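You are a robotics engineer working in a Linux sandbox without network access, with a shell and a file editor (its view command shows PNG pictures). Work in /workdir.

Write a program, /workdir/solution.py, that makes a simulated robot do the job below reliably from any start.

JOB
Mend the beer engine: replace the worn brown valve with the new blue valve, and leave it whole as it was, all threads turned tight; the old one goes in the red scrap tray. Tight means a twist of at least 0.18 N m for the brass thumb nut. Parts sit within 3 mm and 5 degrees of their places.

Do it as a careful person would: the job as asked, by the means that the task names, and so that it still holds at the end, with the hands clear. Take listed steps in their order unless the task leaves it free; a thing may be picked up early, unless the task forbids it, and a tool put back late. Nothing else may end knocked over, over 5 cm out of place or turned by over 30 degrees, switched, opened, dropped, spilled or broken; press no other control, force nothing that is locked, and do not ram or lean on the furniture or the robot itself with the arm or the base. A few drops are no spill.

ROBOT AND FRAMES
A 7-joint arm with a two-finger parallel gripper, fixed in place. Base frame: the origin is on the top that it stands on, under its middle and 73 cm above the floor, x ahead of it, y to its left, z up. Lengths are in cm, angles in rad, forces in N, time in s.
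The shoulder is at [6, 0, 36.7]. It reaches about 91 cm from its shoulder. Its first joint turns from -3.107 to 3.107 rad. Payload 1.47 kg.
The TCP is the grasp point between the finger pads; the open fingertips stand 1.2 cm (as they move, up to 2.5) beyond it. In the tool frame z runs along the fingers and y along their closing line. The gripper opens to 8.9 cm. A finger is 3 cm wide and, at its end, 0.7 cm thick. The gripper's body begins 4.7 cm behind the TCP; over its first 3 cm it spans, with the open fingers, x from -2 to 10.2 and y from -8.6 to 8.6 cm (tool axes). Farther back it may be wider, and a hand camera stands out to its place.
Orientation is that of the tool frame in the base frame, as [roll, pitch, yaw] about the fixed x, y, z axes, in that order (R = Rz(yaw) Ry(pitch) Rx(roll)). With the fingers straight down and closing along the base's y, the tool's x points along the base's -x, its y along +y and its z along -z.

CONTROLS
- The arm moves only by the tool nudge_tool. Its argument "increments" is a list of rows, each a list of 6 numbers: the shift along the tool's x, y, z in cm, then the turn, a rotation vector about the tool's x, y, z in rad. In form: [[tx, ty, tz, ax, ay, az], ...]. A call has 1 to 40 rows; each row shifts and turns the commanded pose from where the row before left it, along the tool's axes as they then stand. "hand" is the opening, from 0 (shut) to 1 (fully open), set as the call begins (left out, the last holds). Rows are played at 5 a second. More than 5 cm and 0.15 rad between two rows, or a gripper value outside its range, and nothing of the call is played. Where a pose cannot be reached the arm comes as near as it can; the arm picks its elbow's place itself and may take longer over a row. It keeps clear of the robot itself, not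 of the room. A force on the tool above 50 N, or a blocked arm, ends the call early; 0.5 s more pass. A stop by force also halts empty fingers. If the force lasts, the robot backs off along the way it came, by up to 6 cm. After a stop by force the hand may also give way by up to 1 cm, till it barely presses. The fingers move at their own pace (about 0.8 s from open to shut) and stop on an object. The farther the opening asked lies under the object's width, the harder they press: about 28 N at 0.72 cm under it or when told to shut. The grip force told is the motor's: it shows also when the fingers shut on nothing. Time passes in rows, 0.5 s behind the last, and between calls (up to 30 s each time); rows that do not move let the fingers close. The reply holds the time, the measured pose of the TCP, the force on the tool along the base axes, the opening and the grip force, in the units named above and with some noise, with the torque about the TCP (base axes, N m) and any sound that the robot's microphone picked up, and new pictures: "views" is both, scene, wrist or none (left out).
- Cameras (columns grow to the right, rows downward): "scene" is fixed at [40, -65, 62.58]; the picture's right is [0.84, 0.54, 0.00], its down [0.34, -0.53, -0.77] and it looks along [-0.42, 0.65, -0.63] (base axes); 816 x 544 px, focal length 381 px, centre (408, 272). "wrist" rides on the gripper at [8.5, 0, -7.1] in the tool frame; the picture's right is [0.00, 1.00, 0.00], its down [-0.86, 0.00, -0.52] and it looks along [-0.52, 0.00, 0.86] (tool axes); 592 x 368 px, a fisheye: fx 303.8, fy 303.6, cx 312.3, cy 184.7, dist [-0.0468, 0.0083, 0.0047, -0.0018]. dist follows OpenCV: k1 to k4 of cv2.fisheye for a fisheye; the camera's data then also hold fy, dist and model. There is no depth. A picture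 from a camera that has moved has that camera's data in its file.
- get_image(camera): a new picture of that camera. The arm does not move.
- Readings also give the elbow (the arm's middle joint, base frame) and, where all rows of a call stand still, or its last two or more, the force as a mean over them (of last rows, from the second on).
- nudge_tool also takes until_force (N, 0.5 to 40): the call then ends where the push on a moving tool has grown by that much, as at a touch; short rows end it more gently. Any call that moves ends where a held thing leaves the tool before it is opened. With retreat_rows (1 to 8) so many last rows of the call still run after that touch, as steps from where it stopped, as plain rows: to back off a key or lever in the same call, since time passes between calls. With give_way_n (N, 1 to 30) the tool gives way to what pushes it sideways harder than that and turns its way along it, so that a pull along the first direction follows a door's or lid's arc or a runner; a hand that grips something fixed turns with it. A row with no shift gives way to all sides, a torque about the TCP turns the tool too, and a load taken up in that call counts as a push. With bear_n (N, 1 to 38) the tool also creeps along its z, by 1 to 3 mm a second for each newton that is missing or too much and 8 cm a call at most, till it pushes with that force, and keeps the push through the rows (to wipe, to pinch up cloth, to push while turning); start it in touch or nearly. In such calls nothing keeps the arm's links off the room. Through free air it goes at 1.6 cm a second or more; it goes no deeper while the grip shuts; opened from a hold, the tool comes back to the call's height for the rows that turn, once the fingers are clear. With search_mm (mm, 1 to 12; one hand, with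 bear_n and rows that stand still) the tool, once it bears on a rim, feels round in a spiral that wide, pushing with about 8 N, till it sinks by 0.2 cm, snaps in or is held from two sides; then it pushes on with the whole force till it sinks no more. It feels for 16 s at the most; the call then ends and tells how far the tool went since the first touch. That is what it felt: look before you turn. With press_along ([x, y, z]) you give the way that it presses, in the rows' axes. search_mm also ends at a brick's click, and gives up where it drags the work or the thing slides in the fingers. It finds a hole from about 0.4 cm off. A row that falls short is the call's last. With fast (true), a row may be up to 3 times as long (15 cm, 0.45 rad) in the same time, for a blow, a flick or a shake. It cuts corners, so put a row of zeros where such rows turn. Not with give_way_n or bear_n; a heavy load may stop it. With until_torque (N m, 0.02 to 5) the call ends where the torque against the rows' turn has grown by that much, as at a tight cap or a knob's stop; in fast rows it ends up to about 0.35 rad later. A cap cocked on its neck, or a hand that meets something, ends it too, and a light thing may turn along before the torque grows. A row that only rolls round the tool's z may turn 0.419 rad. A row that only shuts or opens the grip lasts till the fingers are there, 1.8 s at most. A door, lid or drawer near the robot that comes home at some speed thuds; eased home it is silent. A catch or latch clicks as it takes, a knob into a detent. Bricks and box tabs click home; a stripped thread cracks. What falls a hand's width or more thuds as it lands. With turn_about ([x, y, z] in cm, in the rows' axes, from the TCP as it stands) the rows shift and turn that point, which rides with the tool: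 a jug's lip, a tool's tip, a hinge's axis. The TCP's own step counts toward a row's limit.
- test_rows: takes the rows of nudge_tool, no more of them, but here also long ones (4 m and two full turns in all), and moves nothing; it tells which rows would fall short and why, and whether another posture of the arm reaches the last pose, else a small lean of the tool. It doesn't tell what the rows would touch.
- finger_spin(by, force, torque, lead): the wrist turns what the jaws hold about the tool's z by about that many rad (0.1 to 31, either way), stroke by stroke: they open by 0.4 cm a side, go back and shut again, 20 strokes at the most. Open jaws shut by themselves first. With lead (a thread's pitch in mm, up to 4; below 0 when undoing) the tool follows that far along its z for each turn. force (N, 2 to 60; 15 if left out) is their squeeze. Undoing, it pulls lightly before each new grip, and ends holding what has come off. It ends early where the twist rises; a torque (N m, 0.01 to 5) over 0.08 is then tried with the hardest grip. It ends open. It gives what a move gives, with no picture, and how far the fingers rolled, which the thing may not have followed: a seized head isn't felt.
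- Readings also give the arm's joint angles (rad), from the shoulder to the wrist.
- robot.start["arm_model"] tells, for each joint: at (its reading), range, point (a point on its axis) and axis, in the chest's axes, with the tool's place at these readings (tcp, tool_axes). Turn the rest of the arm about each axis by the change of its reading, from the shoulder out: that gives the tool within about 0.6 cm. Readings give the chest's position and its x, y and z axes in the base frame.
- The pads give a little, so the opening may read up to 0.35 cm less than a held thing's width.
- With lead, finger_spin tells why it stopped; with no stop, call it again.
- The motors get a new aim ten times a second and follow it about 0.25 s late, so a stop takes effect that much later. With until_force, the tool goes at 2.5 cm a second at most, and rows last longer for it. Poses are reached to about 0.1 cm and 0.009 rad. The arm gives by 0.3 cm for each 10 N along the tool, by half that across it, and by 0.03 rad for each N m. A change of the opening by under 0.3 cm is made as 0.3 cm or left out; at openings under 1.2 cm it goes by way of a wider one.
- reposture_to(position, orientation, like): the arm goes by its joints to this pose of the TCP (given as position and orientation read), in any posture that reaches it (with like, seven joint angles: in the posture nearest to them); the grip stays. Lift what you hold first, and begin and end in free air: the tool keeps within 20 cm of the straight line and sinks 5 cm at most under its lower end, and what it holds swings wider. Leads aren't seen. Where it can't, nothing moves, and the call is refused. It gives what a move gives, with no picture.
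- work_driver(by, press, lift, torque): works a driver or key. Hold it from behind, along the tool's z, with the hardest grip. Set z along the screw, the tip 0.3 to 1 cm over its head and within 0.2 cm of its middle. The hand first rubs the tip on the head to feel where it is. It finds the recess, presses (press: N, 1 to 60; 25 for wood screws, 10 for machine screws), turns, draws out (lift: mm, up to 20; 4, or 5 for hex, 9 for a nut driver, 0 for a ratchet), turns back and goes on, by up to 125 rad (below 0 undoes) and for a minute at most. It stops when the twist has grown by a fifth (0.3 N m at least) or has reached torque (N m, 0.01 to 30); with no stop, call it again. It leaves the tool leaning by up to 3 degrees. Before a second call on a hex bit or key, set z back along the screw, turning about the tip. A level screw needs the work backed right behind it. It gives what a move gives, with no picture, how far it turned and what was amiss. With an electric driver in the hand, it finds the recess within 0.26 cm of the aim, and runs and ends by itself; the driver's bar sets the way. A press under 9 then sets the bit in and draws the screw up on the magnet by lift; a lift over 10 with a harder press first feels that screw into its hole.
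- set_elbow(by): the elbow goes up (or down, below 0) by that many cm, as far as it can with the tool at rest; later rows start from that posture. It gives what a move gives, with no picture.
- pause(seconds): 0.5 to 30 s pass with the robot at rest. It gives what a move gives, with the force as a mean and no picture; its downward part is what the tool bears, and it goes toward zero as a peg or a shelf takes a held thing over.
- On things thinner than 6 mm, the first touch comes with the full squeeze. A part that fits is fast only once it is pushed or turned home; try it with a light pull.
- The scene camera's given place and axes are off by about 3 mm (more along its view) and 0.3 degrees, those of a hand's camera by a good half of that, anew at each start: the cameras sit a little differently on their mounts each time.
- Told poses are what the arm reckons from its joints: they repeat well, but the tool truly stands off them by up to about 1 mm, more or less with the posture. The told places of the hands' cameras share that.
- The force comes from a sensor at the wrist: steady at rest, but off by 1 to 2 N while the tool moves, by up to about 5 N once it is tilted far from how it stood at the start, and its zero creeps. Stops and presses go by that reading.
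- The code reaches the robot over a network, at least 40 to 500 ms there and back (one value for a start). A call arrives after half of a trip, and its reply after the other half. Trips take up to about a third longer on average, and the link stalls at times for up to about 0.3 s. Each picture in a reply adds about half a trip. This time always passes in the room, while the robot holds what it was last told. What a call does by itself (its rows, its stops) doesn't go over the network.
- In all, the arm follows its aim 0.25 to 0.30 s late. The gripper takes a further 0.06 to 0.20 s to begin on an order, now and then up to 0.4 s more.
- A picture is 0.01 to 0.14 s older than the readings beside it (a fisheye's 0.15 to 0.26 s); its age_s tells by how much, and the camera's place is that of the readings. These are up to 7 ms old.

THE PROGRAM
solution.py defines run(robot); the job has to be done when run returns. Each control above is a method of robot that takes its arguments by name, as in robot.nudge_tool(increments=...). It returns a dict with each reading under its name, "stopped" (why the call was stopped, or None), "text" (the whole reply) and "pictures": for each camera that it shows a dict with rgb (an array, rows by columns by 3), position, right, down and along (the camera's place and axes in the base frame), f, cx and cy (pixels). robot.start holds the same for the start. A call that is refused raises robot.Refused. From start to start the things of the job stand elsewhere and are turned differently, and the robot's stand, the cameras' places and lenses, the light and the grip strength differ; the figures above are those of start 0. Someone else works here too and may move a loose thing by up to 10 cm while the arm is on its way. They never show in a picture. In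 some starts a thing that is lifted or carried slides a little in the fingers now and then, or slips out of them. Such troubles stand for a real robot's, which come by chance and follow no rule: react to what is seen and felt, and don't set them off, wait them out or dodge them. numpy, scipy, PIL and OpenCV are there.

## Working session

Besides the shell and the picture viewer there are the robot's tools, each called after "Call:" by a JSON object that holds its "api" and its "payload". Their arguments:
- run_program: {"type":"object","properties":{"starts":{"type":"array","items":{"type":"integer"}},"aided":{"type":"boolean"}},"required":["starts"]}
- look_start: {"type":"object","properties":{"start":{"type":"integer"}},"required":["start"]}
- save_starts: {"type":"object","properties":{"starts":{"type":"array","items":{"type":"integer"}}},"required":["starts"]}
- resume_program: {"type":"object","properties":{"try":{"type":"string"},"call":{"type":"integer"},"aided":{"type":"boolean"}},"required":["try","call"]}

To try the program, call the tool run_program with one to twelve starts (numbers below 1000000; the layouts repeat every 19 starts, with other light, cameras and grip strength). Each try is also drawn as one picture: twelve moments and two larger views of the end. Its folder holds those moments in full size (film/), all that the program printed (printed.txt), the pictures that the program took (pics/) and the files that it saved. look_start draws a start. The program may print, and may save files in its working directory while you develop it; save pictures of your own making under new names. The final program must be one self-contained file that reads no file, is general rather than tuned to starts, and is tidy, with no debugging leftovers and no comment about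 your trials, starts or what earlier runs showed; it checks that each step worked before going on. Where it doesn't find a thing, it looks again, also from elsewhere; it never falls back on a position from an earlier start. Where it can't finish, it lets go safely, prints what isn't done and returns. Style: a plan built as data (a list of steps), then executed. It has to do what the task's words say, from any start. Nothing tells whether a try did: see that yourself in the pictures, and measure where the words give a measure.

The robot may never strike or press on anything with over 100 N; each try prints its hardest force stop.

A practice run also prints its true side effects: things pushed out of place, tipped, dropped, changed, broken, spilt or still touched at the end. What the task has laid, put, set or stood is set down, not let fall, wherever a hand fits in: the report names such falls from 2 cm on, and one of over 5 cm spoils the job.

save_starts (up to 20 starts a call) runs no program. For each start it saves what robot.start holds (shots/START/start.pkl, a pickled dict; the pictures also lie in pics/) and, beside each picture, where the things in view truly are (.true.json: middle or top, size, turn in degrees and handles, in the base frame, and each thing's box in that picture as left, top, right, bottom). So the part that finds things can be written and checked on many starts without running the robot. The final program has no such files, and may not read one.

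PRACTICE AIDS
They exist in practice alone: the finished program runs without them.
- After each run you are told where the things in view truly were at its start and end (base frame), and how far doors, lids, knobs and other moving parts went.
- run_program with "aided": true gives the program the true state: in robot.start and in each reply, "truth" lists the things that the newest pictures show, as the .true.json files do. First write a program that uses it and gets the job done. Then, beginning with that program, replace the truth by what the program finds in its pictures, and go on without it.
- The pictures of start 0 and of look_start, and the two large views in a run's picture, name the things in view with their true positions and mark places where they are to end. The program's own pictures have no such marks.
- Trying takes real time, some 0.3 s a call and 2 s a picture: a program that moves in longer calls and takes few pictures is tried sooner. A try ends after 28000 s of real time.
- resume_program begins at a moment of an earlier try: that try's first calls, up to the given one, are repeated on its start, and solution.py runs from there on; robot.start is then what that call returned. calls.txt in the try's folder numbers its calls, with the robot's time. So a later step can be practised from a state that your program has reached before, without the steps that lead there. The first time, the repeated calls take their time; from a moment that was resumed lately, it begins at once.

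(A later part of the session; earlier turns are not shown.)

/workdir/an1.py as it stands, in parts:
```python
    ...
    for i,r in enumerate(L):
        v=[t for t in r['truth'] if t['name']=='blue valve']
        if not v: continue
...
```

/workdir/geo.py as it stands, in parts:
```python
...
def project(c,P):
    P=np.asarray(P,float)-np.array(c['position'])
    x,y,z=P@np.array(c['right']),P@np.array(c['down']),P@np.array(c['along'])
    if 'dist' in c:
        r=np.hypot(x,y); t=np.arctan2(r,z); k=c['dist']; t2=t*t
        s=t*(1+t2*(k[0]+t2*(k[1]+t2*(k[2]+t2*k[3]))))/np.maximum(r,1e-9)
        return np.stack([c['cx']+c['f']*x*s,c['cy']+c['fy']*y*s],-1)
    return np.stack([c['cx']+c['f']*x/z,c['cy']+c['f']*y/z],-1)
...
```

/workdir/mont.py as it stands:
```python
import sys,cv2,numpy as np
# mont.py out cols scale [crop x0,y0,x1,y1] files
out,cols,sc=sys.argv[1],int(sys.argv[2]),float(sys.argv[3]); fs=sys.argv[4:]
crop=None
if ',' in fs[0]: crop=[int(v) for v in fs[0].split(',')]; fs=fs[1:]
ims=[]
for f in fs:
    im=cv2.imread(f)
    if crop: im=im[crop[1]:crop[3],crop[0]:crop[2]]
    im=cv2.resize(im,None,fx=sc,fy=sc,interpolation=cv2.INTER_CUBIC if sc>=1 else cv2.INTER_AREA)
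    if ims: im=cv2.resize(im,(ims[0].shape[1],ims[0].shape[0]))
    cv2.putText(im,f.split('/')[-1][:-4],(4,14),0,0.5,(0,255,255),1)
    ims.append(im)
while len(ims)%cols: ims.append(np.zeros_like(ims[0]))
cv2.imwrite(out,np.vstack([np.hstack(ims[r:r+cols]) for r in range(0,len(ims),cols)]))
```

View /workdir/tmp/b.png

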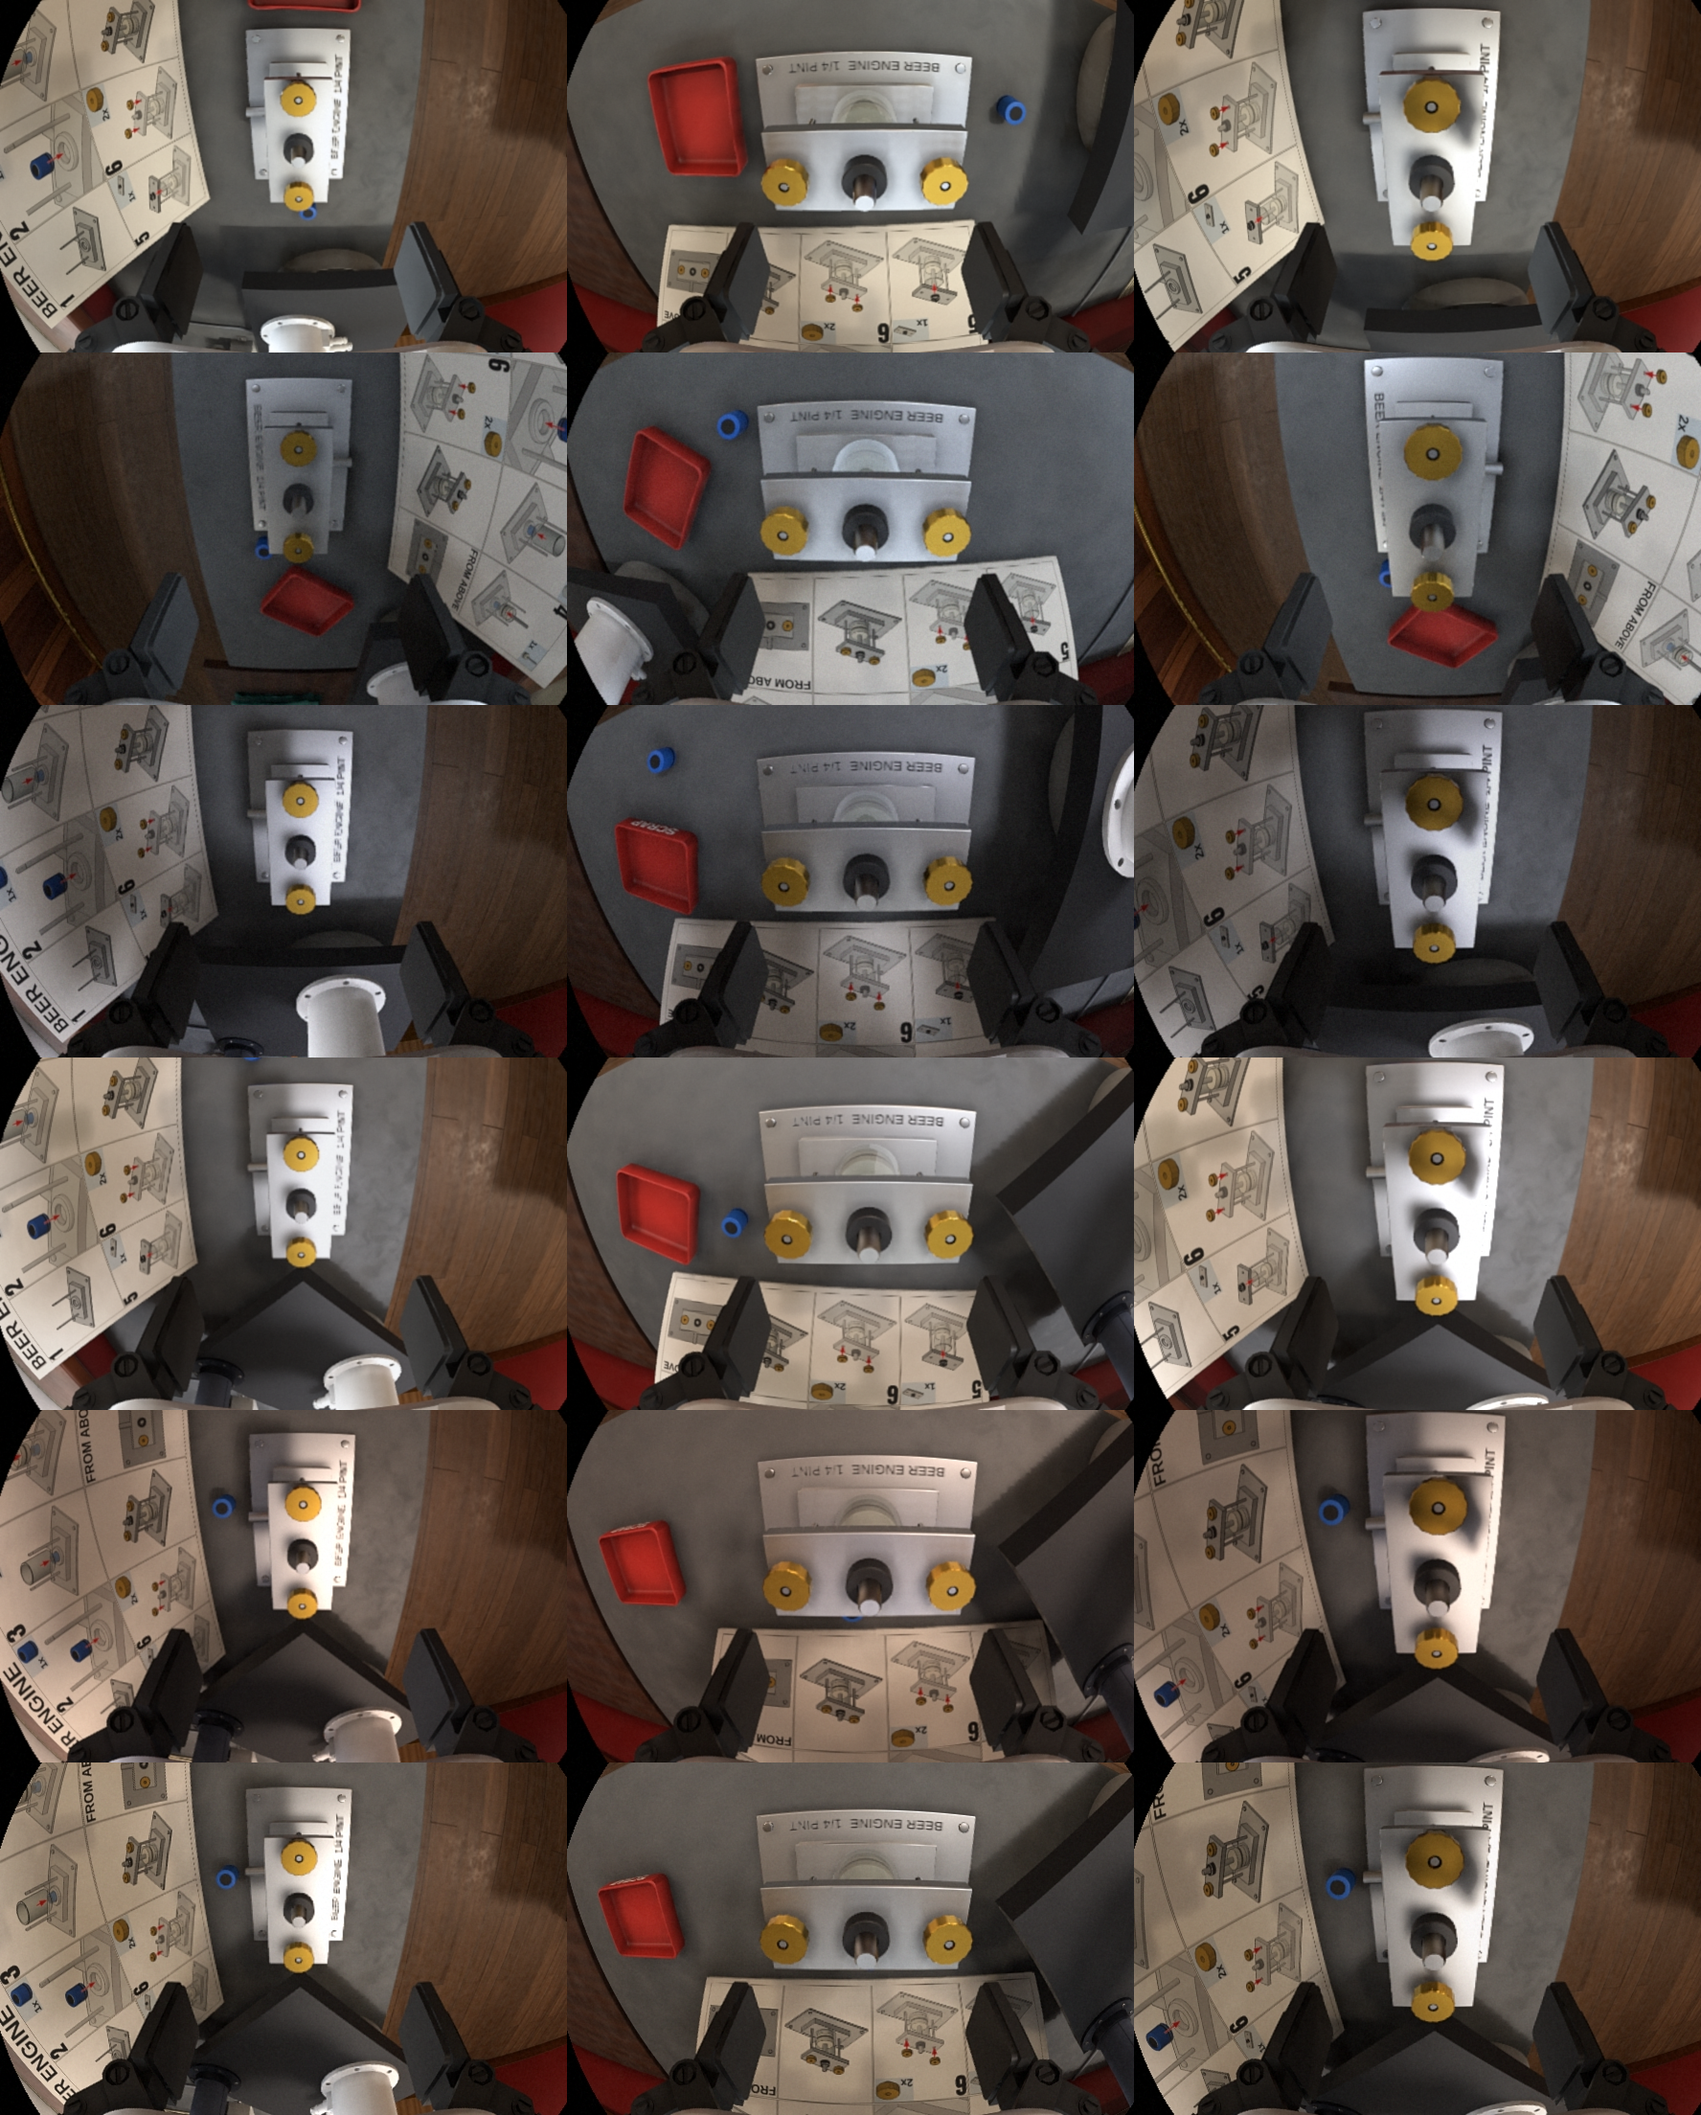

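View /workdir/tmp/a.png

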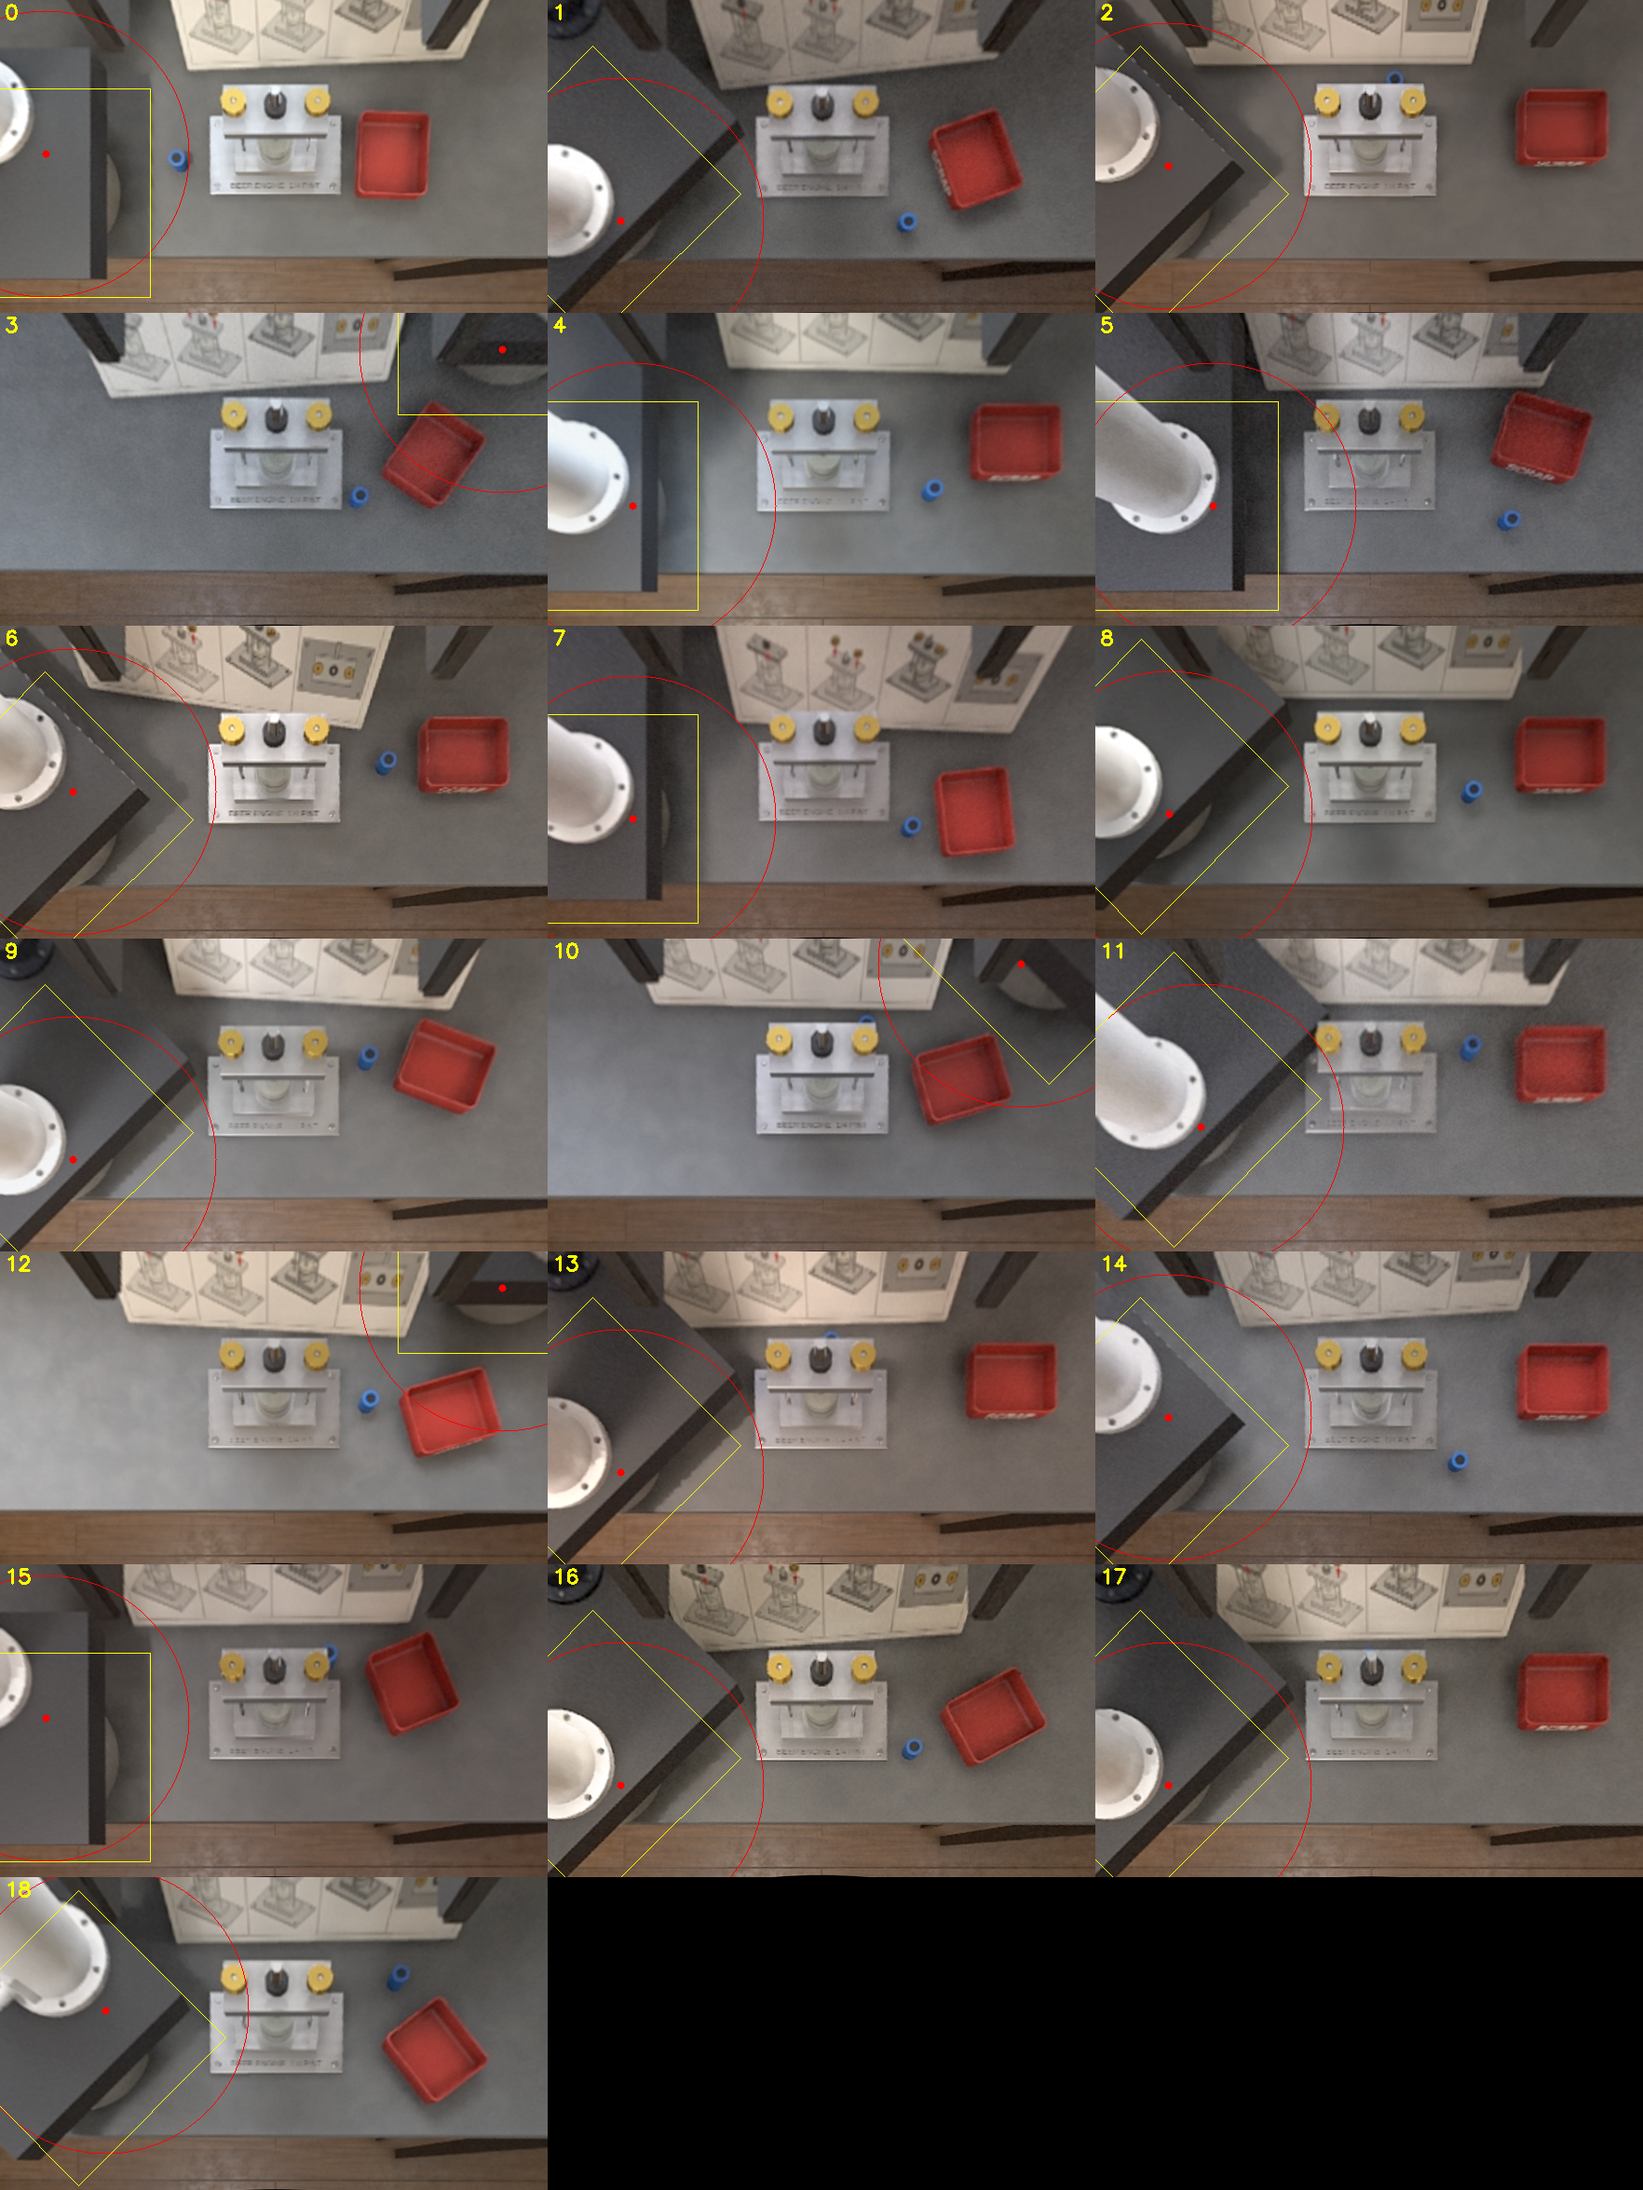

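```bash
cd /workdir && ls runs/008_start4/pics | grep png | tr '\n' ' '; echo; ls runs/009_start4/pics | grep png | tr '\n' ' '; echo; python3 - <<'E'
import pickle,numpy as np
s=pickle.load(open('shots/0/start.pkl','rb'))
print(s.keys()); print(s['arm_model'])
E
python3 mont.py tmp/m1.png 5 0.8 110,0,510,368 $(ls runs/008_start4/pics/*wrist.png | tail -n 20)
```

```text
150_wrist.png 152_wrist.png 155_wrist.png 158_scene.png 158_wrist.png 163_wrist.png 165_wrist.png 169_wrist.png 170_scene.png 170_wrist.png 171_scene.png 171_wrist.png 172_scene.png 172_wrist.png 173_scene.png 173_wrist.png 
175_scene.png 175_wrist.png 180_wrist.png 182_wrist.png 186_wrist.png 188_wrist.png 196_wrist.png 198_wrist.png 199_wrist.png 200_scene.png 200_wrist.png 201_wrist.png 203_wrist.png 204_wrist.png 211_wrist.png 212_wrist.png 215_wrist.png 221_wrist.png 222_wrist.png 224_wrist.png 226_wrist.png 
dict_keys(['stopped', 'text', 'clock', 'position', 'orientation', 'wrist_force', 'ft_torque', 'width', 'grasp_force', 'joint angles', 'elbow', 'chest position', 'chest axes', 'pictures', 'arm_model'])
{'at': [-2.00643, 0.01344, -0.01518, 1.96856, 0.0, 1.15872, 1.11858], 'range': [[-3.05433, 3.05433], [-2.02458, 2.05949], [-3.05433, 3.05433], [-0.05236, 3.15905], [-3.05433, 3.05433], [-1.65806, 3.10669], [-3.05433, 3.05433]], 'point': [[6.0, 0.0, 0.0], [6.0, 0.0, 0.0], [5.83, -0.36, 29.3], [3.55, -5.08, 29.23], [-11.49, -36.13, 22.65], [-11.49, -36.13, 22.65], [-14.8, -42.97, 12.96]], 'axis': [[0.0, 0.0, 1.0], [0.9066, -0.422, 0.0], [-0.0056, -0.0121, 0.9999], [0.9001, -0.4358, -0.0002], [-0.3995, -0.825, -0.3996], [0.9001, -0.4358, -0.0002], [-0.0007, -0.0009, -1.0]], 'slides': [False, False, False, False, False, False, False], 'tcp': [-14.81, -42.99, -2.02], 'tool_axes': [[-1.0, -0.0014, 0.0007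], [-0.0014, 1.0, -0.0009], [-0.0007, -0.0009, -1.0]]}
```

View /workdir/tmp/m1.png

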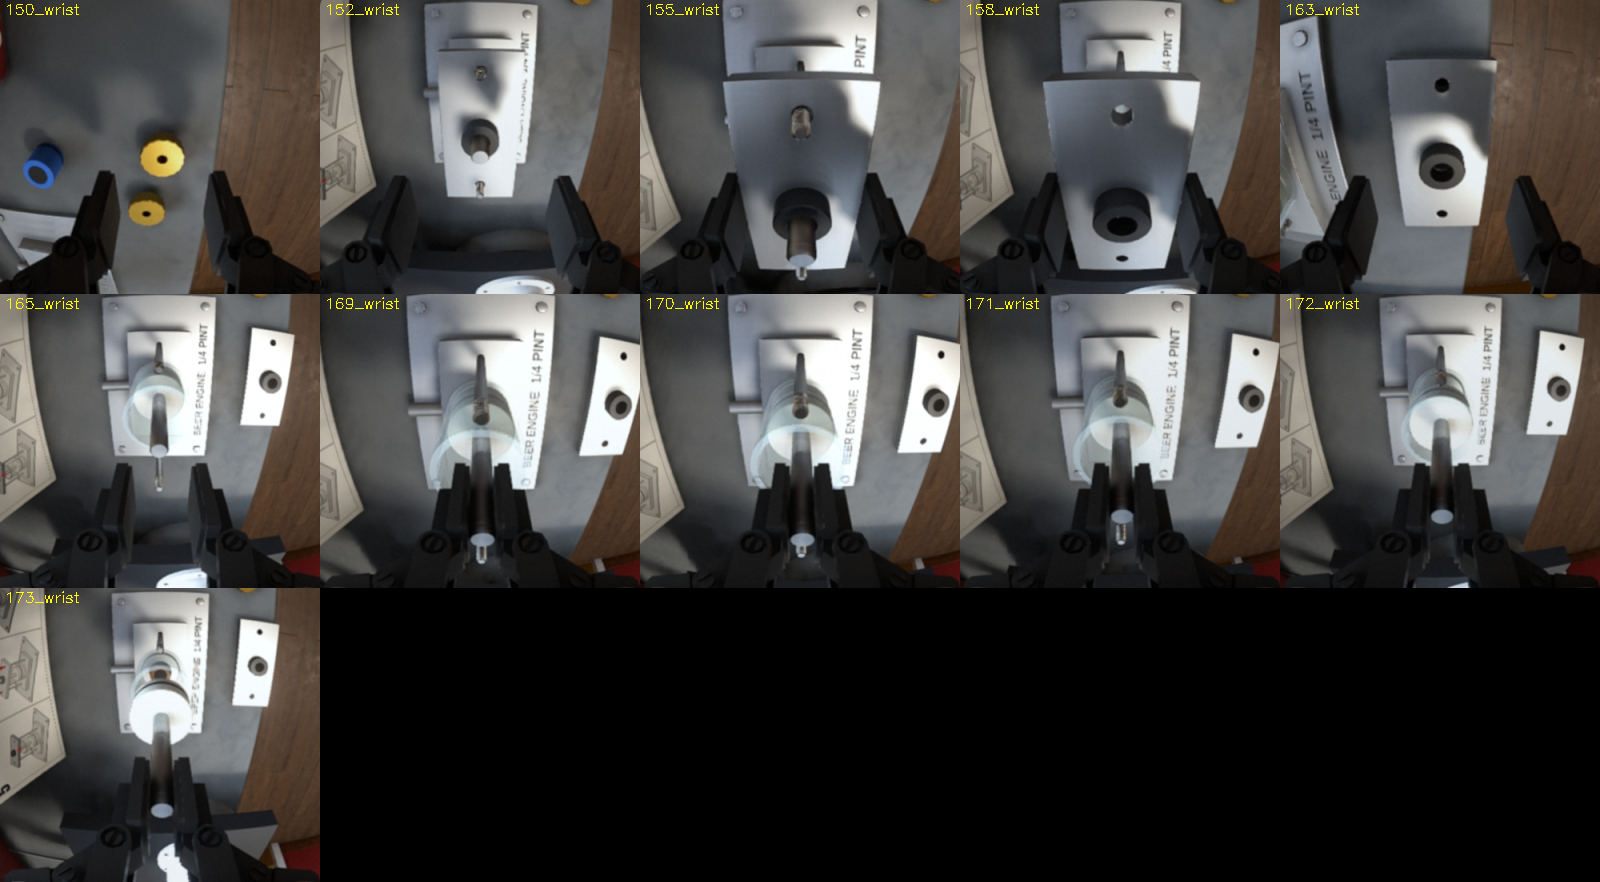

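```bash
cd /workdir && python3 mont.py tmp/m1.png 5 0.8 110,0,510,368 $(ls runs/009_start4/pics/*wrist.png | head -n 19) $(ls runs/005_start4/pics/*wrist.png | tail -n 1); cat runs/010_start4/printed.txt | cut -c1-200 | head -30
```

```text
6 373s nu hand=0.56 views=wrist > [59.96, -2.95, 7.3] tilt [ 0.005 -0.004] yaw -0.01 q7 0.51 F [ 0.23  0.07 -0.14] T [-0.03, 0.04, -0.01] w 5.6 g 16.4 
  off (0, 0.3) [-0.07  0.33 10.96] -> [-0.1   0.29 10.17] [ 0.4  0.1 -0.1] [array([34.8,  6. ,  6.9])]
  off (0, 0.2) [-1.000e-02  2.000e-01  1.098e+01] -> [0.02 0.17 9.92] [0.4 0.  0.5] [array([35. ,  5.9,  6.7])]
  off (0, 0.1) [-0.02  0.18 10.99] -> [-0.04  0.16  9.9 ] [ 0.7  0.  -0.5] [array([34.9,  5.8,  6.7])]
  off (0, 0) [-0.02  0.02 11.  ] -> [-0.05  0.08  9.47] [0.1 0.5 1.1] [array([34.9,  5.8,  6.2])]
28 402s nu hand=0.79 > [34.95, 5.78, 9.46] tilt [ 0.007 -0.002] yaw -0.00 q7 0.54 F [0.11 0.3  0.5 ] T [-0.05, 0.01, -0.01] w 7.03 g 0.0 
       clear barrel [34.9, 5.8, 6.2] 3.0 0 [2.2, 10.2]
35 411s nu hand=0.0 views=wrist > [24.98, -4.92, 10.4] tilt [-0.001 -0.007] yaw -0.00 q7 0.54 F [0.23 0.26 0.19] T [-0.05, -0.02, -0.01] w 1.19 g 27.8 
  off (0, 0.3) [ 0.15  0.29 21.22] -> [ 0.11  0.32 20.64] [ 0.1 -0.3  0.7] [array([35.1,  6. , 16. ])]
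  off (0, 0.2) [2.000e-02 2.300e-01 2.122e+01] -> [ 0.07  0.2  20.44] [0.  0.  0.6] [array([35.1,  6. , 15.7])]
  off (0, 0.1) [-1.000e-02  1.000e-01  2.115e+01] -> [ 0.05  0.17 20.41] [-0.2  0.1  0.6] [array([35. ,  5.9, 15.7])]
  off (0, 0) [2.000e-02 1.000e-02 2.124e+01] -> [ 0.    0.02 19.26] [ 0.2  0.3 -1.1] [array([34.9,  5.8, 14.6])]
57 440s nu until_f=5 views=wrist > [34.94, 5.74, 13.32] tilt [-0.008 -0.002] yaw -0.00 q7 0.48 F [0.2 0.  0.7] T [0.01, -0.01, -0.01] w 1.19 g 27.9 stopped in row 17: the force on the tool changed by 
       piston [34.9, 5.7, 8.7] 0.0 1 [2.9, 14.5]
58 441s nu hand=0.34 > [34.94, 5.73, 13.31] tilt [-0.008 -0.002] yaw -0.00 q7 0.48 F [0.14 0.08 0.39] T [0.0, 0.02, -0.02] w 3.01 g 0.1 
       clear barrel [34.9, 5.8, 6.2] 2.0 0 [2.2, 10.2]
       piston [34.8, 5.7, 8.7] 0.0 0 [2.9, 14.4]
65 452s nu hand=0.56 views=wrist > [36.01, -7.09, 2.51] tilt [-0.007 -0.002] yaw -0.00 q7 0.77 F [-0.06  0.23  0.42] T [0.02, -0.08, 0.02] w 5.6 g 16.9 
  off (0, 0.3) [-0.04  0.37 17.39] -> [-0.02  0.37 16.93] [ 0.   0.1 -2.1] [array([35. ,  6.1, 15.6])]
  off (0, 0.2) [ 0.    0.24 17.41] -> [ 0.04  0.23 16.9 ] [ 0.1  0.1 -2.1] [array([35. ,  5.9, 15.6])]
  off (0, 0.1) [ 0.03  0.06 17.34] -> [ 0.07  0.12 16.94] [ 0.1  0.1 -2.1] [array([35. ,  5.8, 15.6])]
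  off (0, 0) [ 0.02  0.   17.4 ] -> [6.000e-02 1.000e-02 1.693e+01] [ 0.1  0.2 -2. ] [array([35. ,  5.7, 15.6])]
87 474s nu hand=0.79 > [35.08, 5.71, 16.94] tilt [ 0.002 -0.002] yaw 0.00 q7 0.51 F [ 0.07  0.17 -0.52] T [-0.04, -0.01, -0.01] w 7.0 g 0.1 
       clear barrel [34.9, 5.8, 6.2] 2.0 0 [2.2, 10.2]
       piston [34.8, 5.7, 8.7] 0.0 0 [2.9, 14.4]
       top plate [36.1, 5.7, 15.3] 0.0 19 [12.2, 18.4]
94 485s nu hand=0.26 views=wrist > [47.07, -4.79, 2.86] tilt [-0.005  0.002] yaw 0.00 q7 -0.78 F [0.07 0.16 0.22] T [-0.03, 0.0, 0.0] w 2.73 g 18.6 
  off (0, 0.3) [ 0.52  0.38 16.97] -> [ 0.53  0.4  16.95] [0.3 0.6 0.2] [array([51.8, -5.9,  0.8]), array([40.1,  6.1, 14.9])]
  off (0, 0.2) [ 0.72  0.38 16.89] -> [ 0.7   0.39 16.79] [ 0.   0.1 -0.3] [array([51.8, -5.9,  0.8]), array([40.3,  6.1, 14.7])]
  off (0, 0.1) [ 0.54  0.14 16.54] -> [ 0.52  0.11 16.55] [ 0.5 -0.2  1.2] [array([51.8, -5.9,  0.8]), array([40.1,  5.9, 14.5])]
```

View /workdir/tmp/m1.png

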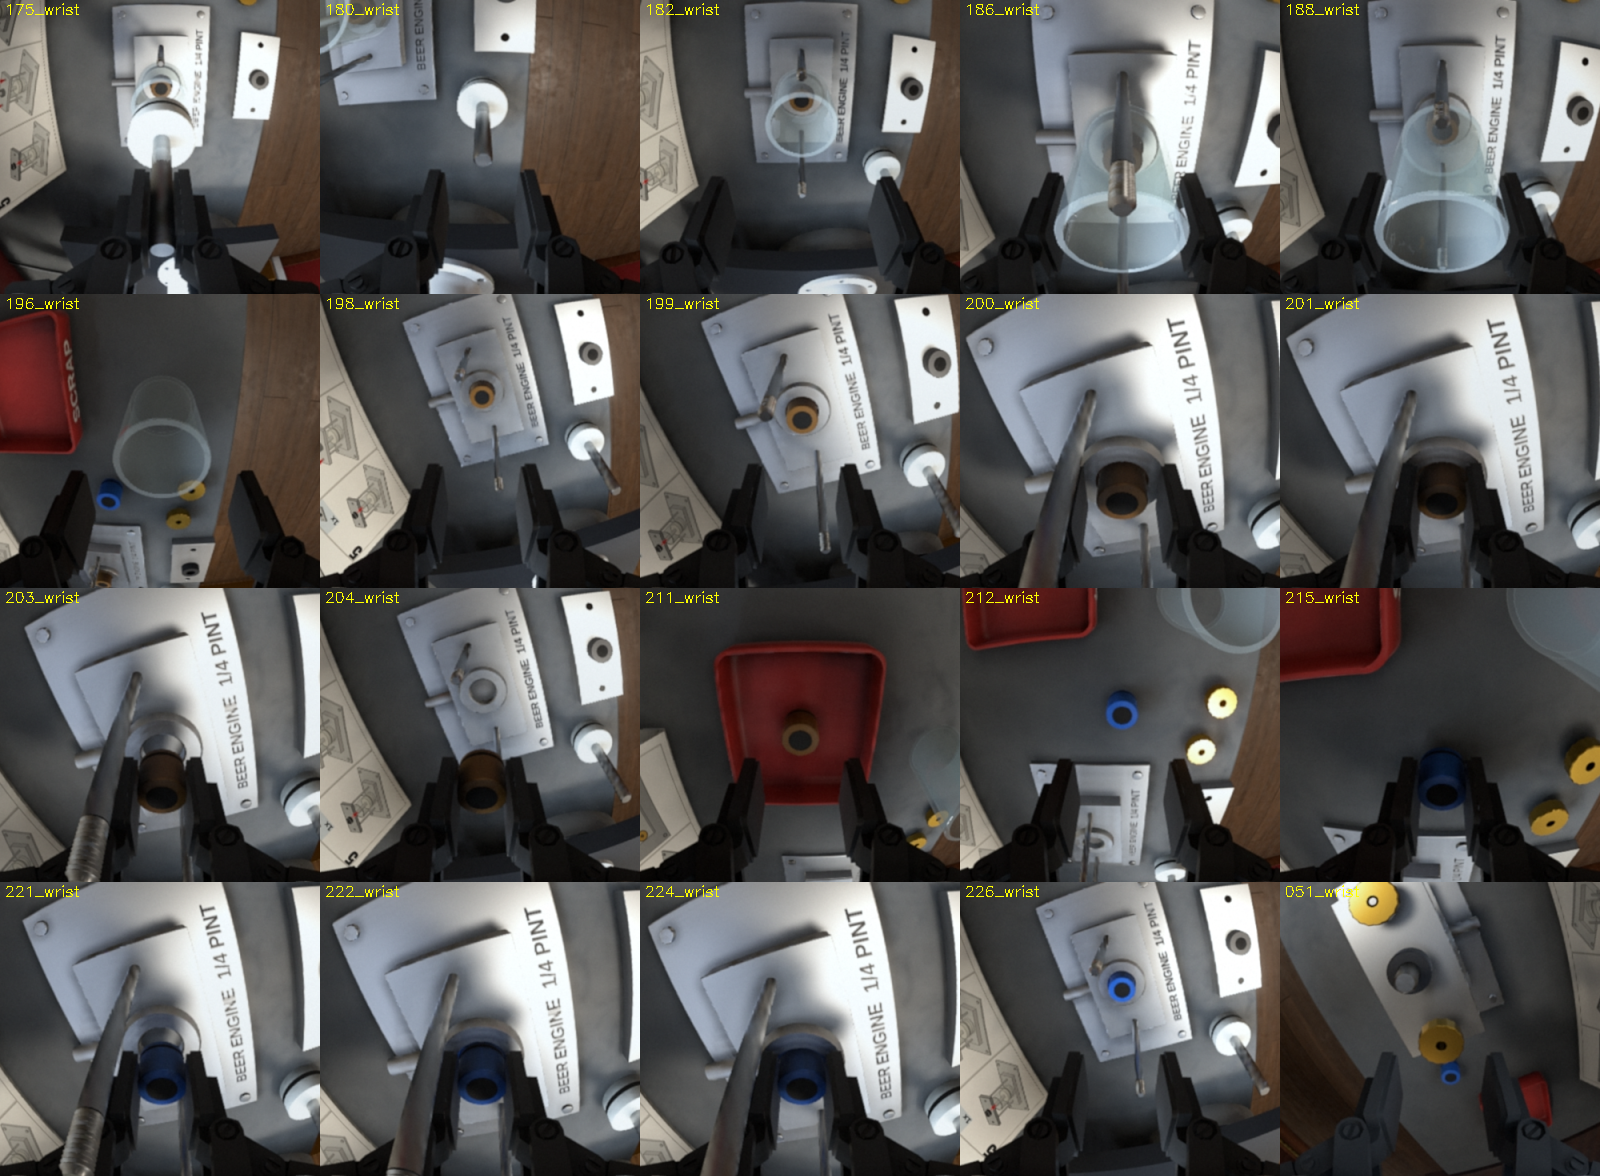

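Call:
{"api": "save_starts", "payload": {"starts": [19,20,21,22,23,24,25,26,27,28,29,30,31,32,33,34,35,36,37,38]}}

```text
shots/19: start.pkl, pics/000_scene.true.json, pics/000_wrist.true.json
shots/20: start.pkl, pics/000_scene.true.json, pics/000_wrist.true.json
shots/21: start.pkl, pics/000_scene.true.json, pics/000_wrist.true.json
shots/22: start.pkl, pics/000_scene.true.json, pics/000_wrist.true.json
shots/23: start.pkl, pics/000_scene.true.json, pics/000_wrist.true.json
shots/24: start.pkl, pics/000_scene.true.json, pics/000_wrist.true.json
shots/25: start.pkl, pics/000_scene.true.json, pics/000_wrist.true.json
shots/26: start.pkl, pics/000_scene.true.json, pics/000_wrist.true.json
shots/27: start.pkl, pics/000_scene.true.json, pics/000_wrist.true.json
shots/28: start.pkl, pics/000_scene.true.json, pics/000_wrist.true.json
shots/29: start.pkl, pics/000_scene.true.json, pics/000_wrist.true.json
shots/30: start.pkl, pics/000_scene.true.json, pics/000_wrist.true.json
shots/31: start.pkl, pics/000_scene.true.json, pics/000_wrist.true.json
shots/32: start.pkl, pics/000_scene.true.json, pics/000_wrist.true.json
shots/33: start.pkl, pics/000_scene.true.json, pics/000_wrist.true.json
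shots/34: start.pkl, pics/000_scene.true.json, pics/000_wrist.true.json
shots/35: start.pkl, pics/000_scene.true.json, pics/000_wrist.true.json
shots/36: start.pkl, pics/000_scene.true.json, pics/000_wrist.true.json
shots/37: start.pkl, pics/000_scene.true.json, pics/000_wrist.true.json
shots/38: start.pkl, pics/000_scene.true.json, pics/000_wrist.true.json
```

Call:
{"api": "save_starts", "payload": {"starts": [39,40,41,42,43,44,45,46,47,48,49,50,51,52,53,54,55,56,57,58]}}

```text
shots/39: start.pkl, pics/000_scene.true.json, pics/000_wrist.true.json
shots/40: start.pkl, pics/000_scene.true.json, pics/000_wrist.true.json
shots/41: start.pkl, pics/000_scene.true.json, pics/000_wrist.true.json
shots/42: start.pkl, pics/000_scene.true.json, pics/000_wrist.true.json
shots/43: start.pkl, pics/000_scene.true.json, pics/000_wrist.true.json
shots/44: start.pkl, pics/000_scene.true.json, pics/000_wrist.true.json
shots/45: start.pkl, pics/000_scene.true.json, pics/000_wrist.true.json
shots/46: start.pkl, pics/000_scene.true.json, pics/000_wrist.true.json
shots/47: start.pkl, pics/000_scene.true.json, pics/000_wrist.true.json
shots/48: start.pkl, pics/000_scene.true.json, pics/000_wrist.true.json
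shots/49: start.pkl, pics/000_scene.true.json, pics/000_wrist.true.json
shots/50: start.pkl, pics/000_scene.true.json, pics/000_wrist.true.json
shots/51: start.pkl, pics/000_scene.true.json, pics/000_wrist.true.json
shots/52: start.pkl, pics/000_scene.true.json, pics/000_wrist.true.json
shots/53: start.pkl, pics/000_scene.true.json, pics/000_wrist.true.json
shots/54: start.pkl, pics/000_scene.true.json, pics/000_wrist.true.json
shots/55: start.pkl, pics/000_scene.true.json, pics/000_wrist.true.json
shots/56: start.pkl, pics/000_scene.true.json, pics/000_wrist.true.json
shots/57: start.pkl, pics/000_scene.true.json, pics/000_wrist.true.json
shots/58: start.pkl, pics/000_scene.true.json, pics/000_wrist.true.json
```

Call:
{"api": "save_starts", "payload": {"starts": [59,60,61,62,63,64,65,66,67,68,69,70,71,72,73,74,75,76,77,78]}}

```text
shots/59: start.pkl, pics/000_scene.true.json, pics/000_wrist.true.json
shots/60: start.pkl, pics/000_scene.true.json, pics/000_wrist.true.json
shots/61: start.pkl, pics/000_scene.true.json, pics/000_wrist.true.json
shots/62: start.pkl, pics/000_scene.true.json, pics/000_wrist.true.json
shots/63: start.pkl, pics/000_scene.true.json, pics/000_wrist.true.json
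shots/64: start.pkl, pics/000_scene.true.json, pics/000_wrist.true.json
shots/65: start.pkl, pics/000_scene.true.json, pics/000_wrist.true.json
shots/66: start.pkl, pics/000_scene.true.json, pics/000_wrist.true.json
shots/67: start.pkl, pics/000_scene.true.json, pics/000_wrist.true.json
shots/68: start.pkl, pics/000_scene.true.json, pics/000_wrist.true.json
shots/69: start.pkl, pics/000_scene.true.json, pics/000_wrist.true.json
shots/70: start.pkl, pics/000_scene.true.json, pics/000_wrist.true.json
shots/71: start.pkl, pics/000_scene.true.json, pics/000_wrist.true.json
shots/72: start.pkl, pics/000_scene.true.json, pics/000_wrist.true.json
shots/73: start.pkl, pics/000_scene.true.json, pics/000_wrist.true.json
shots/74: start.pkl, pics/000_scene.true.json, pics/000_wrist.true.json
shots/75: start.pkl, pics/000_scene.true.json, pics/000_wrist.true.json
shots/76: start.pkl, pics/000_scene.true.json, pics/000_wrist.true.json
shots/77: start.pkl, pics/000_scene.true.json, pics/000_wrist.true.json
shots/78: start.pkl, pics/000_scene.true.json, pics/000_wrist.true.json
```

```bash
mkdir -p /workdir/src && cd /workdir && cat > dv.py <<'E'
"dev helpers"
import pickle,glob,json,numpy as np,cv2
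def shot(i):
    s=pickle.load(open(f'/workdir/shots/{i}/start.pkl','rb')); T=[]
    for c in ('scene','wrist'):
        t=json.load(open(f'/workdir/shots/{i}/pics/000_{c}.true.json')); T+=t if isinstance(t,list) else t.get('things',t)
    return s,T
def survey(s):
    L=pickle.load(open(glob.glob(f'/workdir/runs/01[123]_start{s}/log.pkl')[0],'rb'))
    R=[r for r in L if 'wrist' in r['pictures']]
    return R,[t for r in L for t in r['truth']]
def th(T,n): 
    x=[t for t in T if t['name']==n]
    return x[0] if x else None
def grid(ims,cols,out):
    h=max(i.shape[0] for i in ims); w=max(i.shape[1] for i in ims)
    ims=[np.pad(i,((0,h-i.shape[0]),(0,w-i.shape[1]),(0,0))) for i in ims]
    while len(ims)%cols: ims.append(np.zeros_like(ims[0]))
    cv2.imwrite(out,np.vstack([np.hstack(ims[r:r+cols]) for r in range(0,len(ims),cols)]))
def load(*parts):
    g={}
    exec(compile('\n'.join(open(f'/workdir/src/{p}.py').read() for p in parts),'sol','exec'),g); 
    return type('M',(),{k:(staticmethod(v) if callable(v) and not isinstance(v,type) else v) for k,v in g.items() if not k.startswith('__')})
E
python3 - <<'E'
from dv import *
from geo import *
ims=[]
for i in range(79):
    s,T=shot(i); t=th(T,'top plate'); c=s['pictures']['scene']
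    u,v=project(c,t['centre']).round().astype(int)
    im=np.pad(c['rgb'][...,::-1],((60,60),(60,60),(0,0)))[v+20:v+110,u+10:u+110]
    im=cv2.resize(im,None,fx=1.6,fy=1.6); cv2.putText(im,str(i),(2,12),0,0.45,(0,255,255)); ims.append(im)
    if i>=19:
        s0,T0=shot(i%19); t0=th(T0,'top plate')
        d=np.abs(np.array(t0['centre'])-t['centre']).max(); dv=np.abs(np.array(th(T0,'blue valve')['centre'])-th(T,'blue valve')['centre']).max()
        if d>0.05 or dv>0.05 or np.abs(np.array(s['position'])-s0['position']).max()>1: print(i,'differs',d,dv,s['position'],s0['position'])
grid(ims,10,'tmp/a.png')
E
```

```text
19 differs 0.0 0.0 [10.43, -47.27, 38.8] [-14.79, -42.98, 34.66]
20 differs 0.0 0.0 [12.67, 44.91, 32.8] [-1.14, 49.71, 40.12]
21 differs 0.0 0.0 [31.06, -42.43, 37.17] [43.59, -15.56, 36.03]
22 differs 0.0 0.0 [7.07, -50.34, 36.13] [37.59, -27.01, 42.69]
23 differs 0.0 0.0 [41.48, -20.53, 39.17] [43.23, -16.62, 40.11]
24 differs 0.0 0.0 [42.7, 13.56, 42.5] [38.97, 31.39, 39.92]
25 differs 0.0 0.0 [44.54, -3.96, 41.66] [23.27, -30.59, 34.18]
26 differs 0.0 0.0 [37.89, 9.9, 42.52] [39.51, 35.92, 38.22]
27 differs 0.0 0.0 [16.24, 35.11, 33.32] [6.99, 38.07, 35.39]
28 differs 0.0 0.0 [42.97, 31.77, 36.52] [44.11, 26.53, 39.75]
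29 differs 0.0 0.0 [41.34, 20.83, 37.8] [41.29, -20.85, 32.96]
30 differs 0.0 0.0 [37.46, 6.69, 40.43] [40.73, 15.24, 36.47]
31 differs 0.0 0.0 [34.31, -26.96, 37.21] [42.03, -17.27, 40.46]
32 differs 0.0 0.0 [-7.16, 52.72, 41.67] [35.71, 39.72, 40.58]
33 differs 0.0 0.0 [28.95, -35.87, 33.66] [17.69, -36.78, 33.21]
34 differs 0.0 0.0 [22.54, -35.45, 41.69] [21.21, -29.25, 35.44]
35 differs 0.0 0.0 [33.7, 41.44, 42.83] [-4.06, 44.51, 40.05]
36 differs 0.0 0.0 [39.56, 25.05, 41.17] [35.44, 12.12, 39.79]
37 differs 0.0 0.0 [2.69, -43.3, 40.37] [30.93, -28.53, 39.38]
38 differs 0.0 0.0 [33.44, -37.62, 38.59] [-14.79, -42.98, 34.66]
39 differs 0.0 0.0 [26.89, 31.45, 32.65] [-1.14, 49.71, 40.12]
40 differs 0.0 0.0 [24.41, -42.29, 41.78] [43.59, -15.56, 36.03]
41 differs 0.0 0.0 [5.38, -46.45, 33.76] [37.59, -27.01, 42.69]
42 differs 0.0 0.10000000000000009 [45.81, 25.03, 36.11] [43.23, -16.62, 40.11]
43 differs 0.0 0.0 [40.92, -0.6, 38.22] [38.97, 31.39, 39.92]
44 differs 0.0 0.0 [46.04, 4.78, 38.43] [23.27, -30.59, 34.18]
45 differs 0.0 0.0 [41.89, 19.47, 40.71] [39.51, 35.92, 38.22]
46 differs 0.0 0.0 [47.17, 24.99, 40.66] [6.99, 38.07, 35.39]
47 differs 0.0 0.0 [18.1, 31.65, 33.06] [44.11, 26.53, 39.75]
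48 differs 0.0 0.0 [45.77, -16.06, 33.87] [41.29, -20.85, 32.96]
49 differs 0.0 0.0 [43.68, 30.71, 36.14] [40.73, 15.24, 36.47]
50 differs 0.0 0.0 [42.98, -17.19, 32.97] [42.03, -17.27, 40.46]
51 differs 0.0 0.0 [37.87, 9.98, 42.67] [35.71, 39.72, 40.58]
52 differs 0.0 0.0 [40.68, -24.26, 38.34] [17.69, -36.78, 33.21]
53 differs 0.0 0.0 [18.88, -35.65, 42.54] [21.21, -29.25, 35.44]
54 differs 0.0 0.0 [37.19, 27.55, 38.64] [-4.06, 44.51, 40.05]
55 differs 0.0 0.0 [36.36, 14.51, 41.22] [35.44, 12.12, 39.79]
56 differs 0.0 0.0 [42.14, -12.96, 34.93] [30.93, -28.53, 39.38]
57 differs 0.0 0.0 [40.58, -30.37, 33.19] [-14.79, -42.98, 34.66]
58 differs 0.0 0.0 [47.41, 24.49, 38.48] [-1.14, 49.71, 40.12]
59 differs 0.0 0.0 [25.08, -31.94, 37.84] [43.59, -15.56, 36.03]
60 differs 0.0 0.0 [29.09, -22.7, 36.82] [37.59, -27.01, 42.69]
61 differs 0.0 0.10000000000000009 [44.9, -11.41, 35.58] [43.23, -16.62, 40.11]
62 differs 0.0 0.0 [25.86, 24.59, 34.62] [38.97, 31.39, 39.92]
63 differs 0.0 0.0 [45.18, -10.18, 35.52] [23.27, -30.59, 34.18]
64 differs 0.0 0.0 [38.1, -9.17, 41.54] [39.51, 35.92, 38.22]
65 differs 0.0 0.0 [39.38, 4.03, 42.16] [6.99, 38.07, 35.39]
66 differs 0.0 0.0 [24.47, 31.89, 41.67] [44.11, 26.53, 39.75]
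67 differs 0.0 0.0 [43.73, 30.62, 35.3] [41.29, -20.85, 32.96]
68 differs 0.0 0.0 [46.53, 26.22, 42.92] [40.73, 15.24, 36.47]
69 differs 0.0 0.0 [44.98, -25.7, 41.33] [42.03, -17.27, 40.46]
70 differs 0.0 0.0 [23.89, 33.81, 41.04] [35.71, 39.72, 40.58]
71 differs 0.0 0.0 [24.42, -29.68, 34.01] [17.69, -36.78, 33.21]
72 differs 0.0 0.0 [0.62, -47.19, 39.9] [21.21, -29.25, 35.44]
73 differs 0.0 0.0 [41.93, 33.03, 34.68] [-4.06, 44.51, 40.05]
74 differs 0.0 0.0 [16.73, 32.24, 35.04] [35.44, 12.12, 39.79]
75 differs 0.0 0.0 [44.93, -11.26, 32.81] [30.93, -28.53, 39.38]
76 differs 0.0 0.0 [-11.68, -42.17, 42.03] [-14.79, -42.98, 34.66]
77 differs 0.0 0.0 [23.46, 34.04, 42.47] [-1.14, 49.71, 40.12]
78 differs 0.0 0.0 [10.53, -41.73, 36.95] [43.59, -15.56, 36.03]
```

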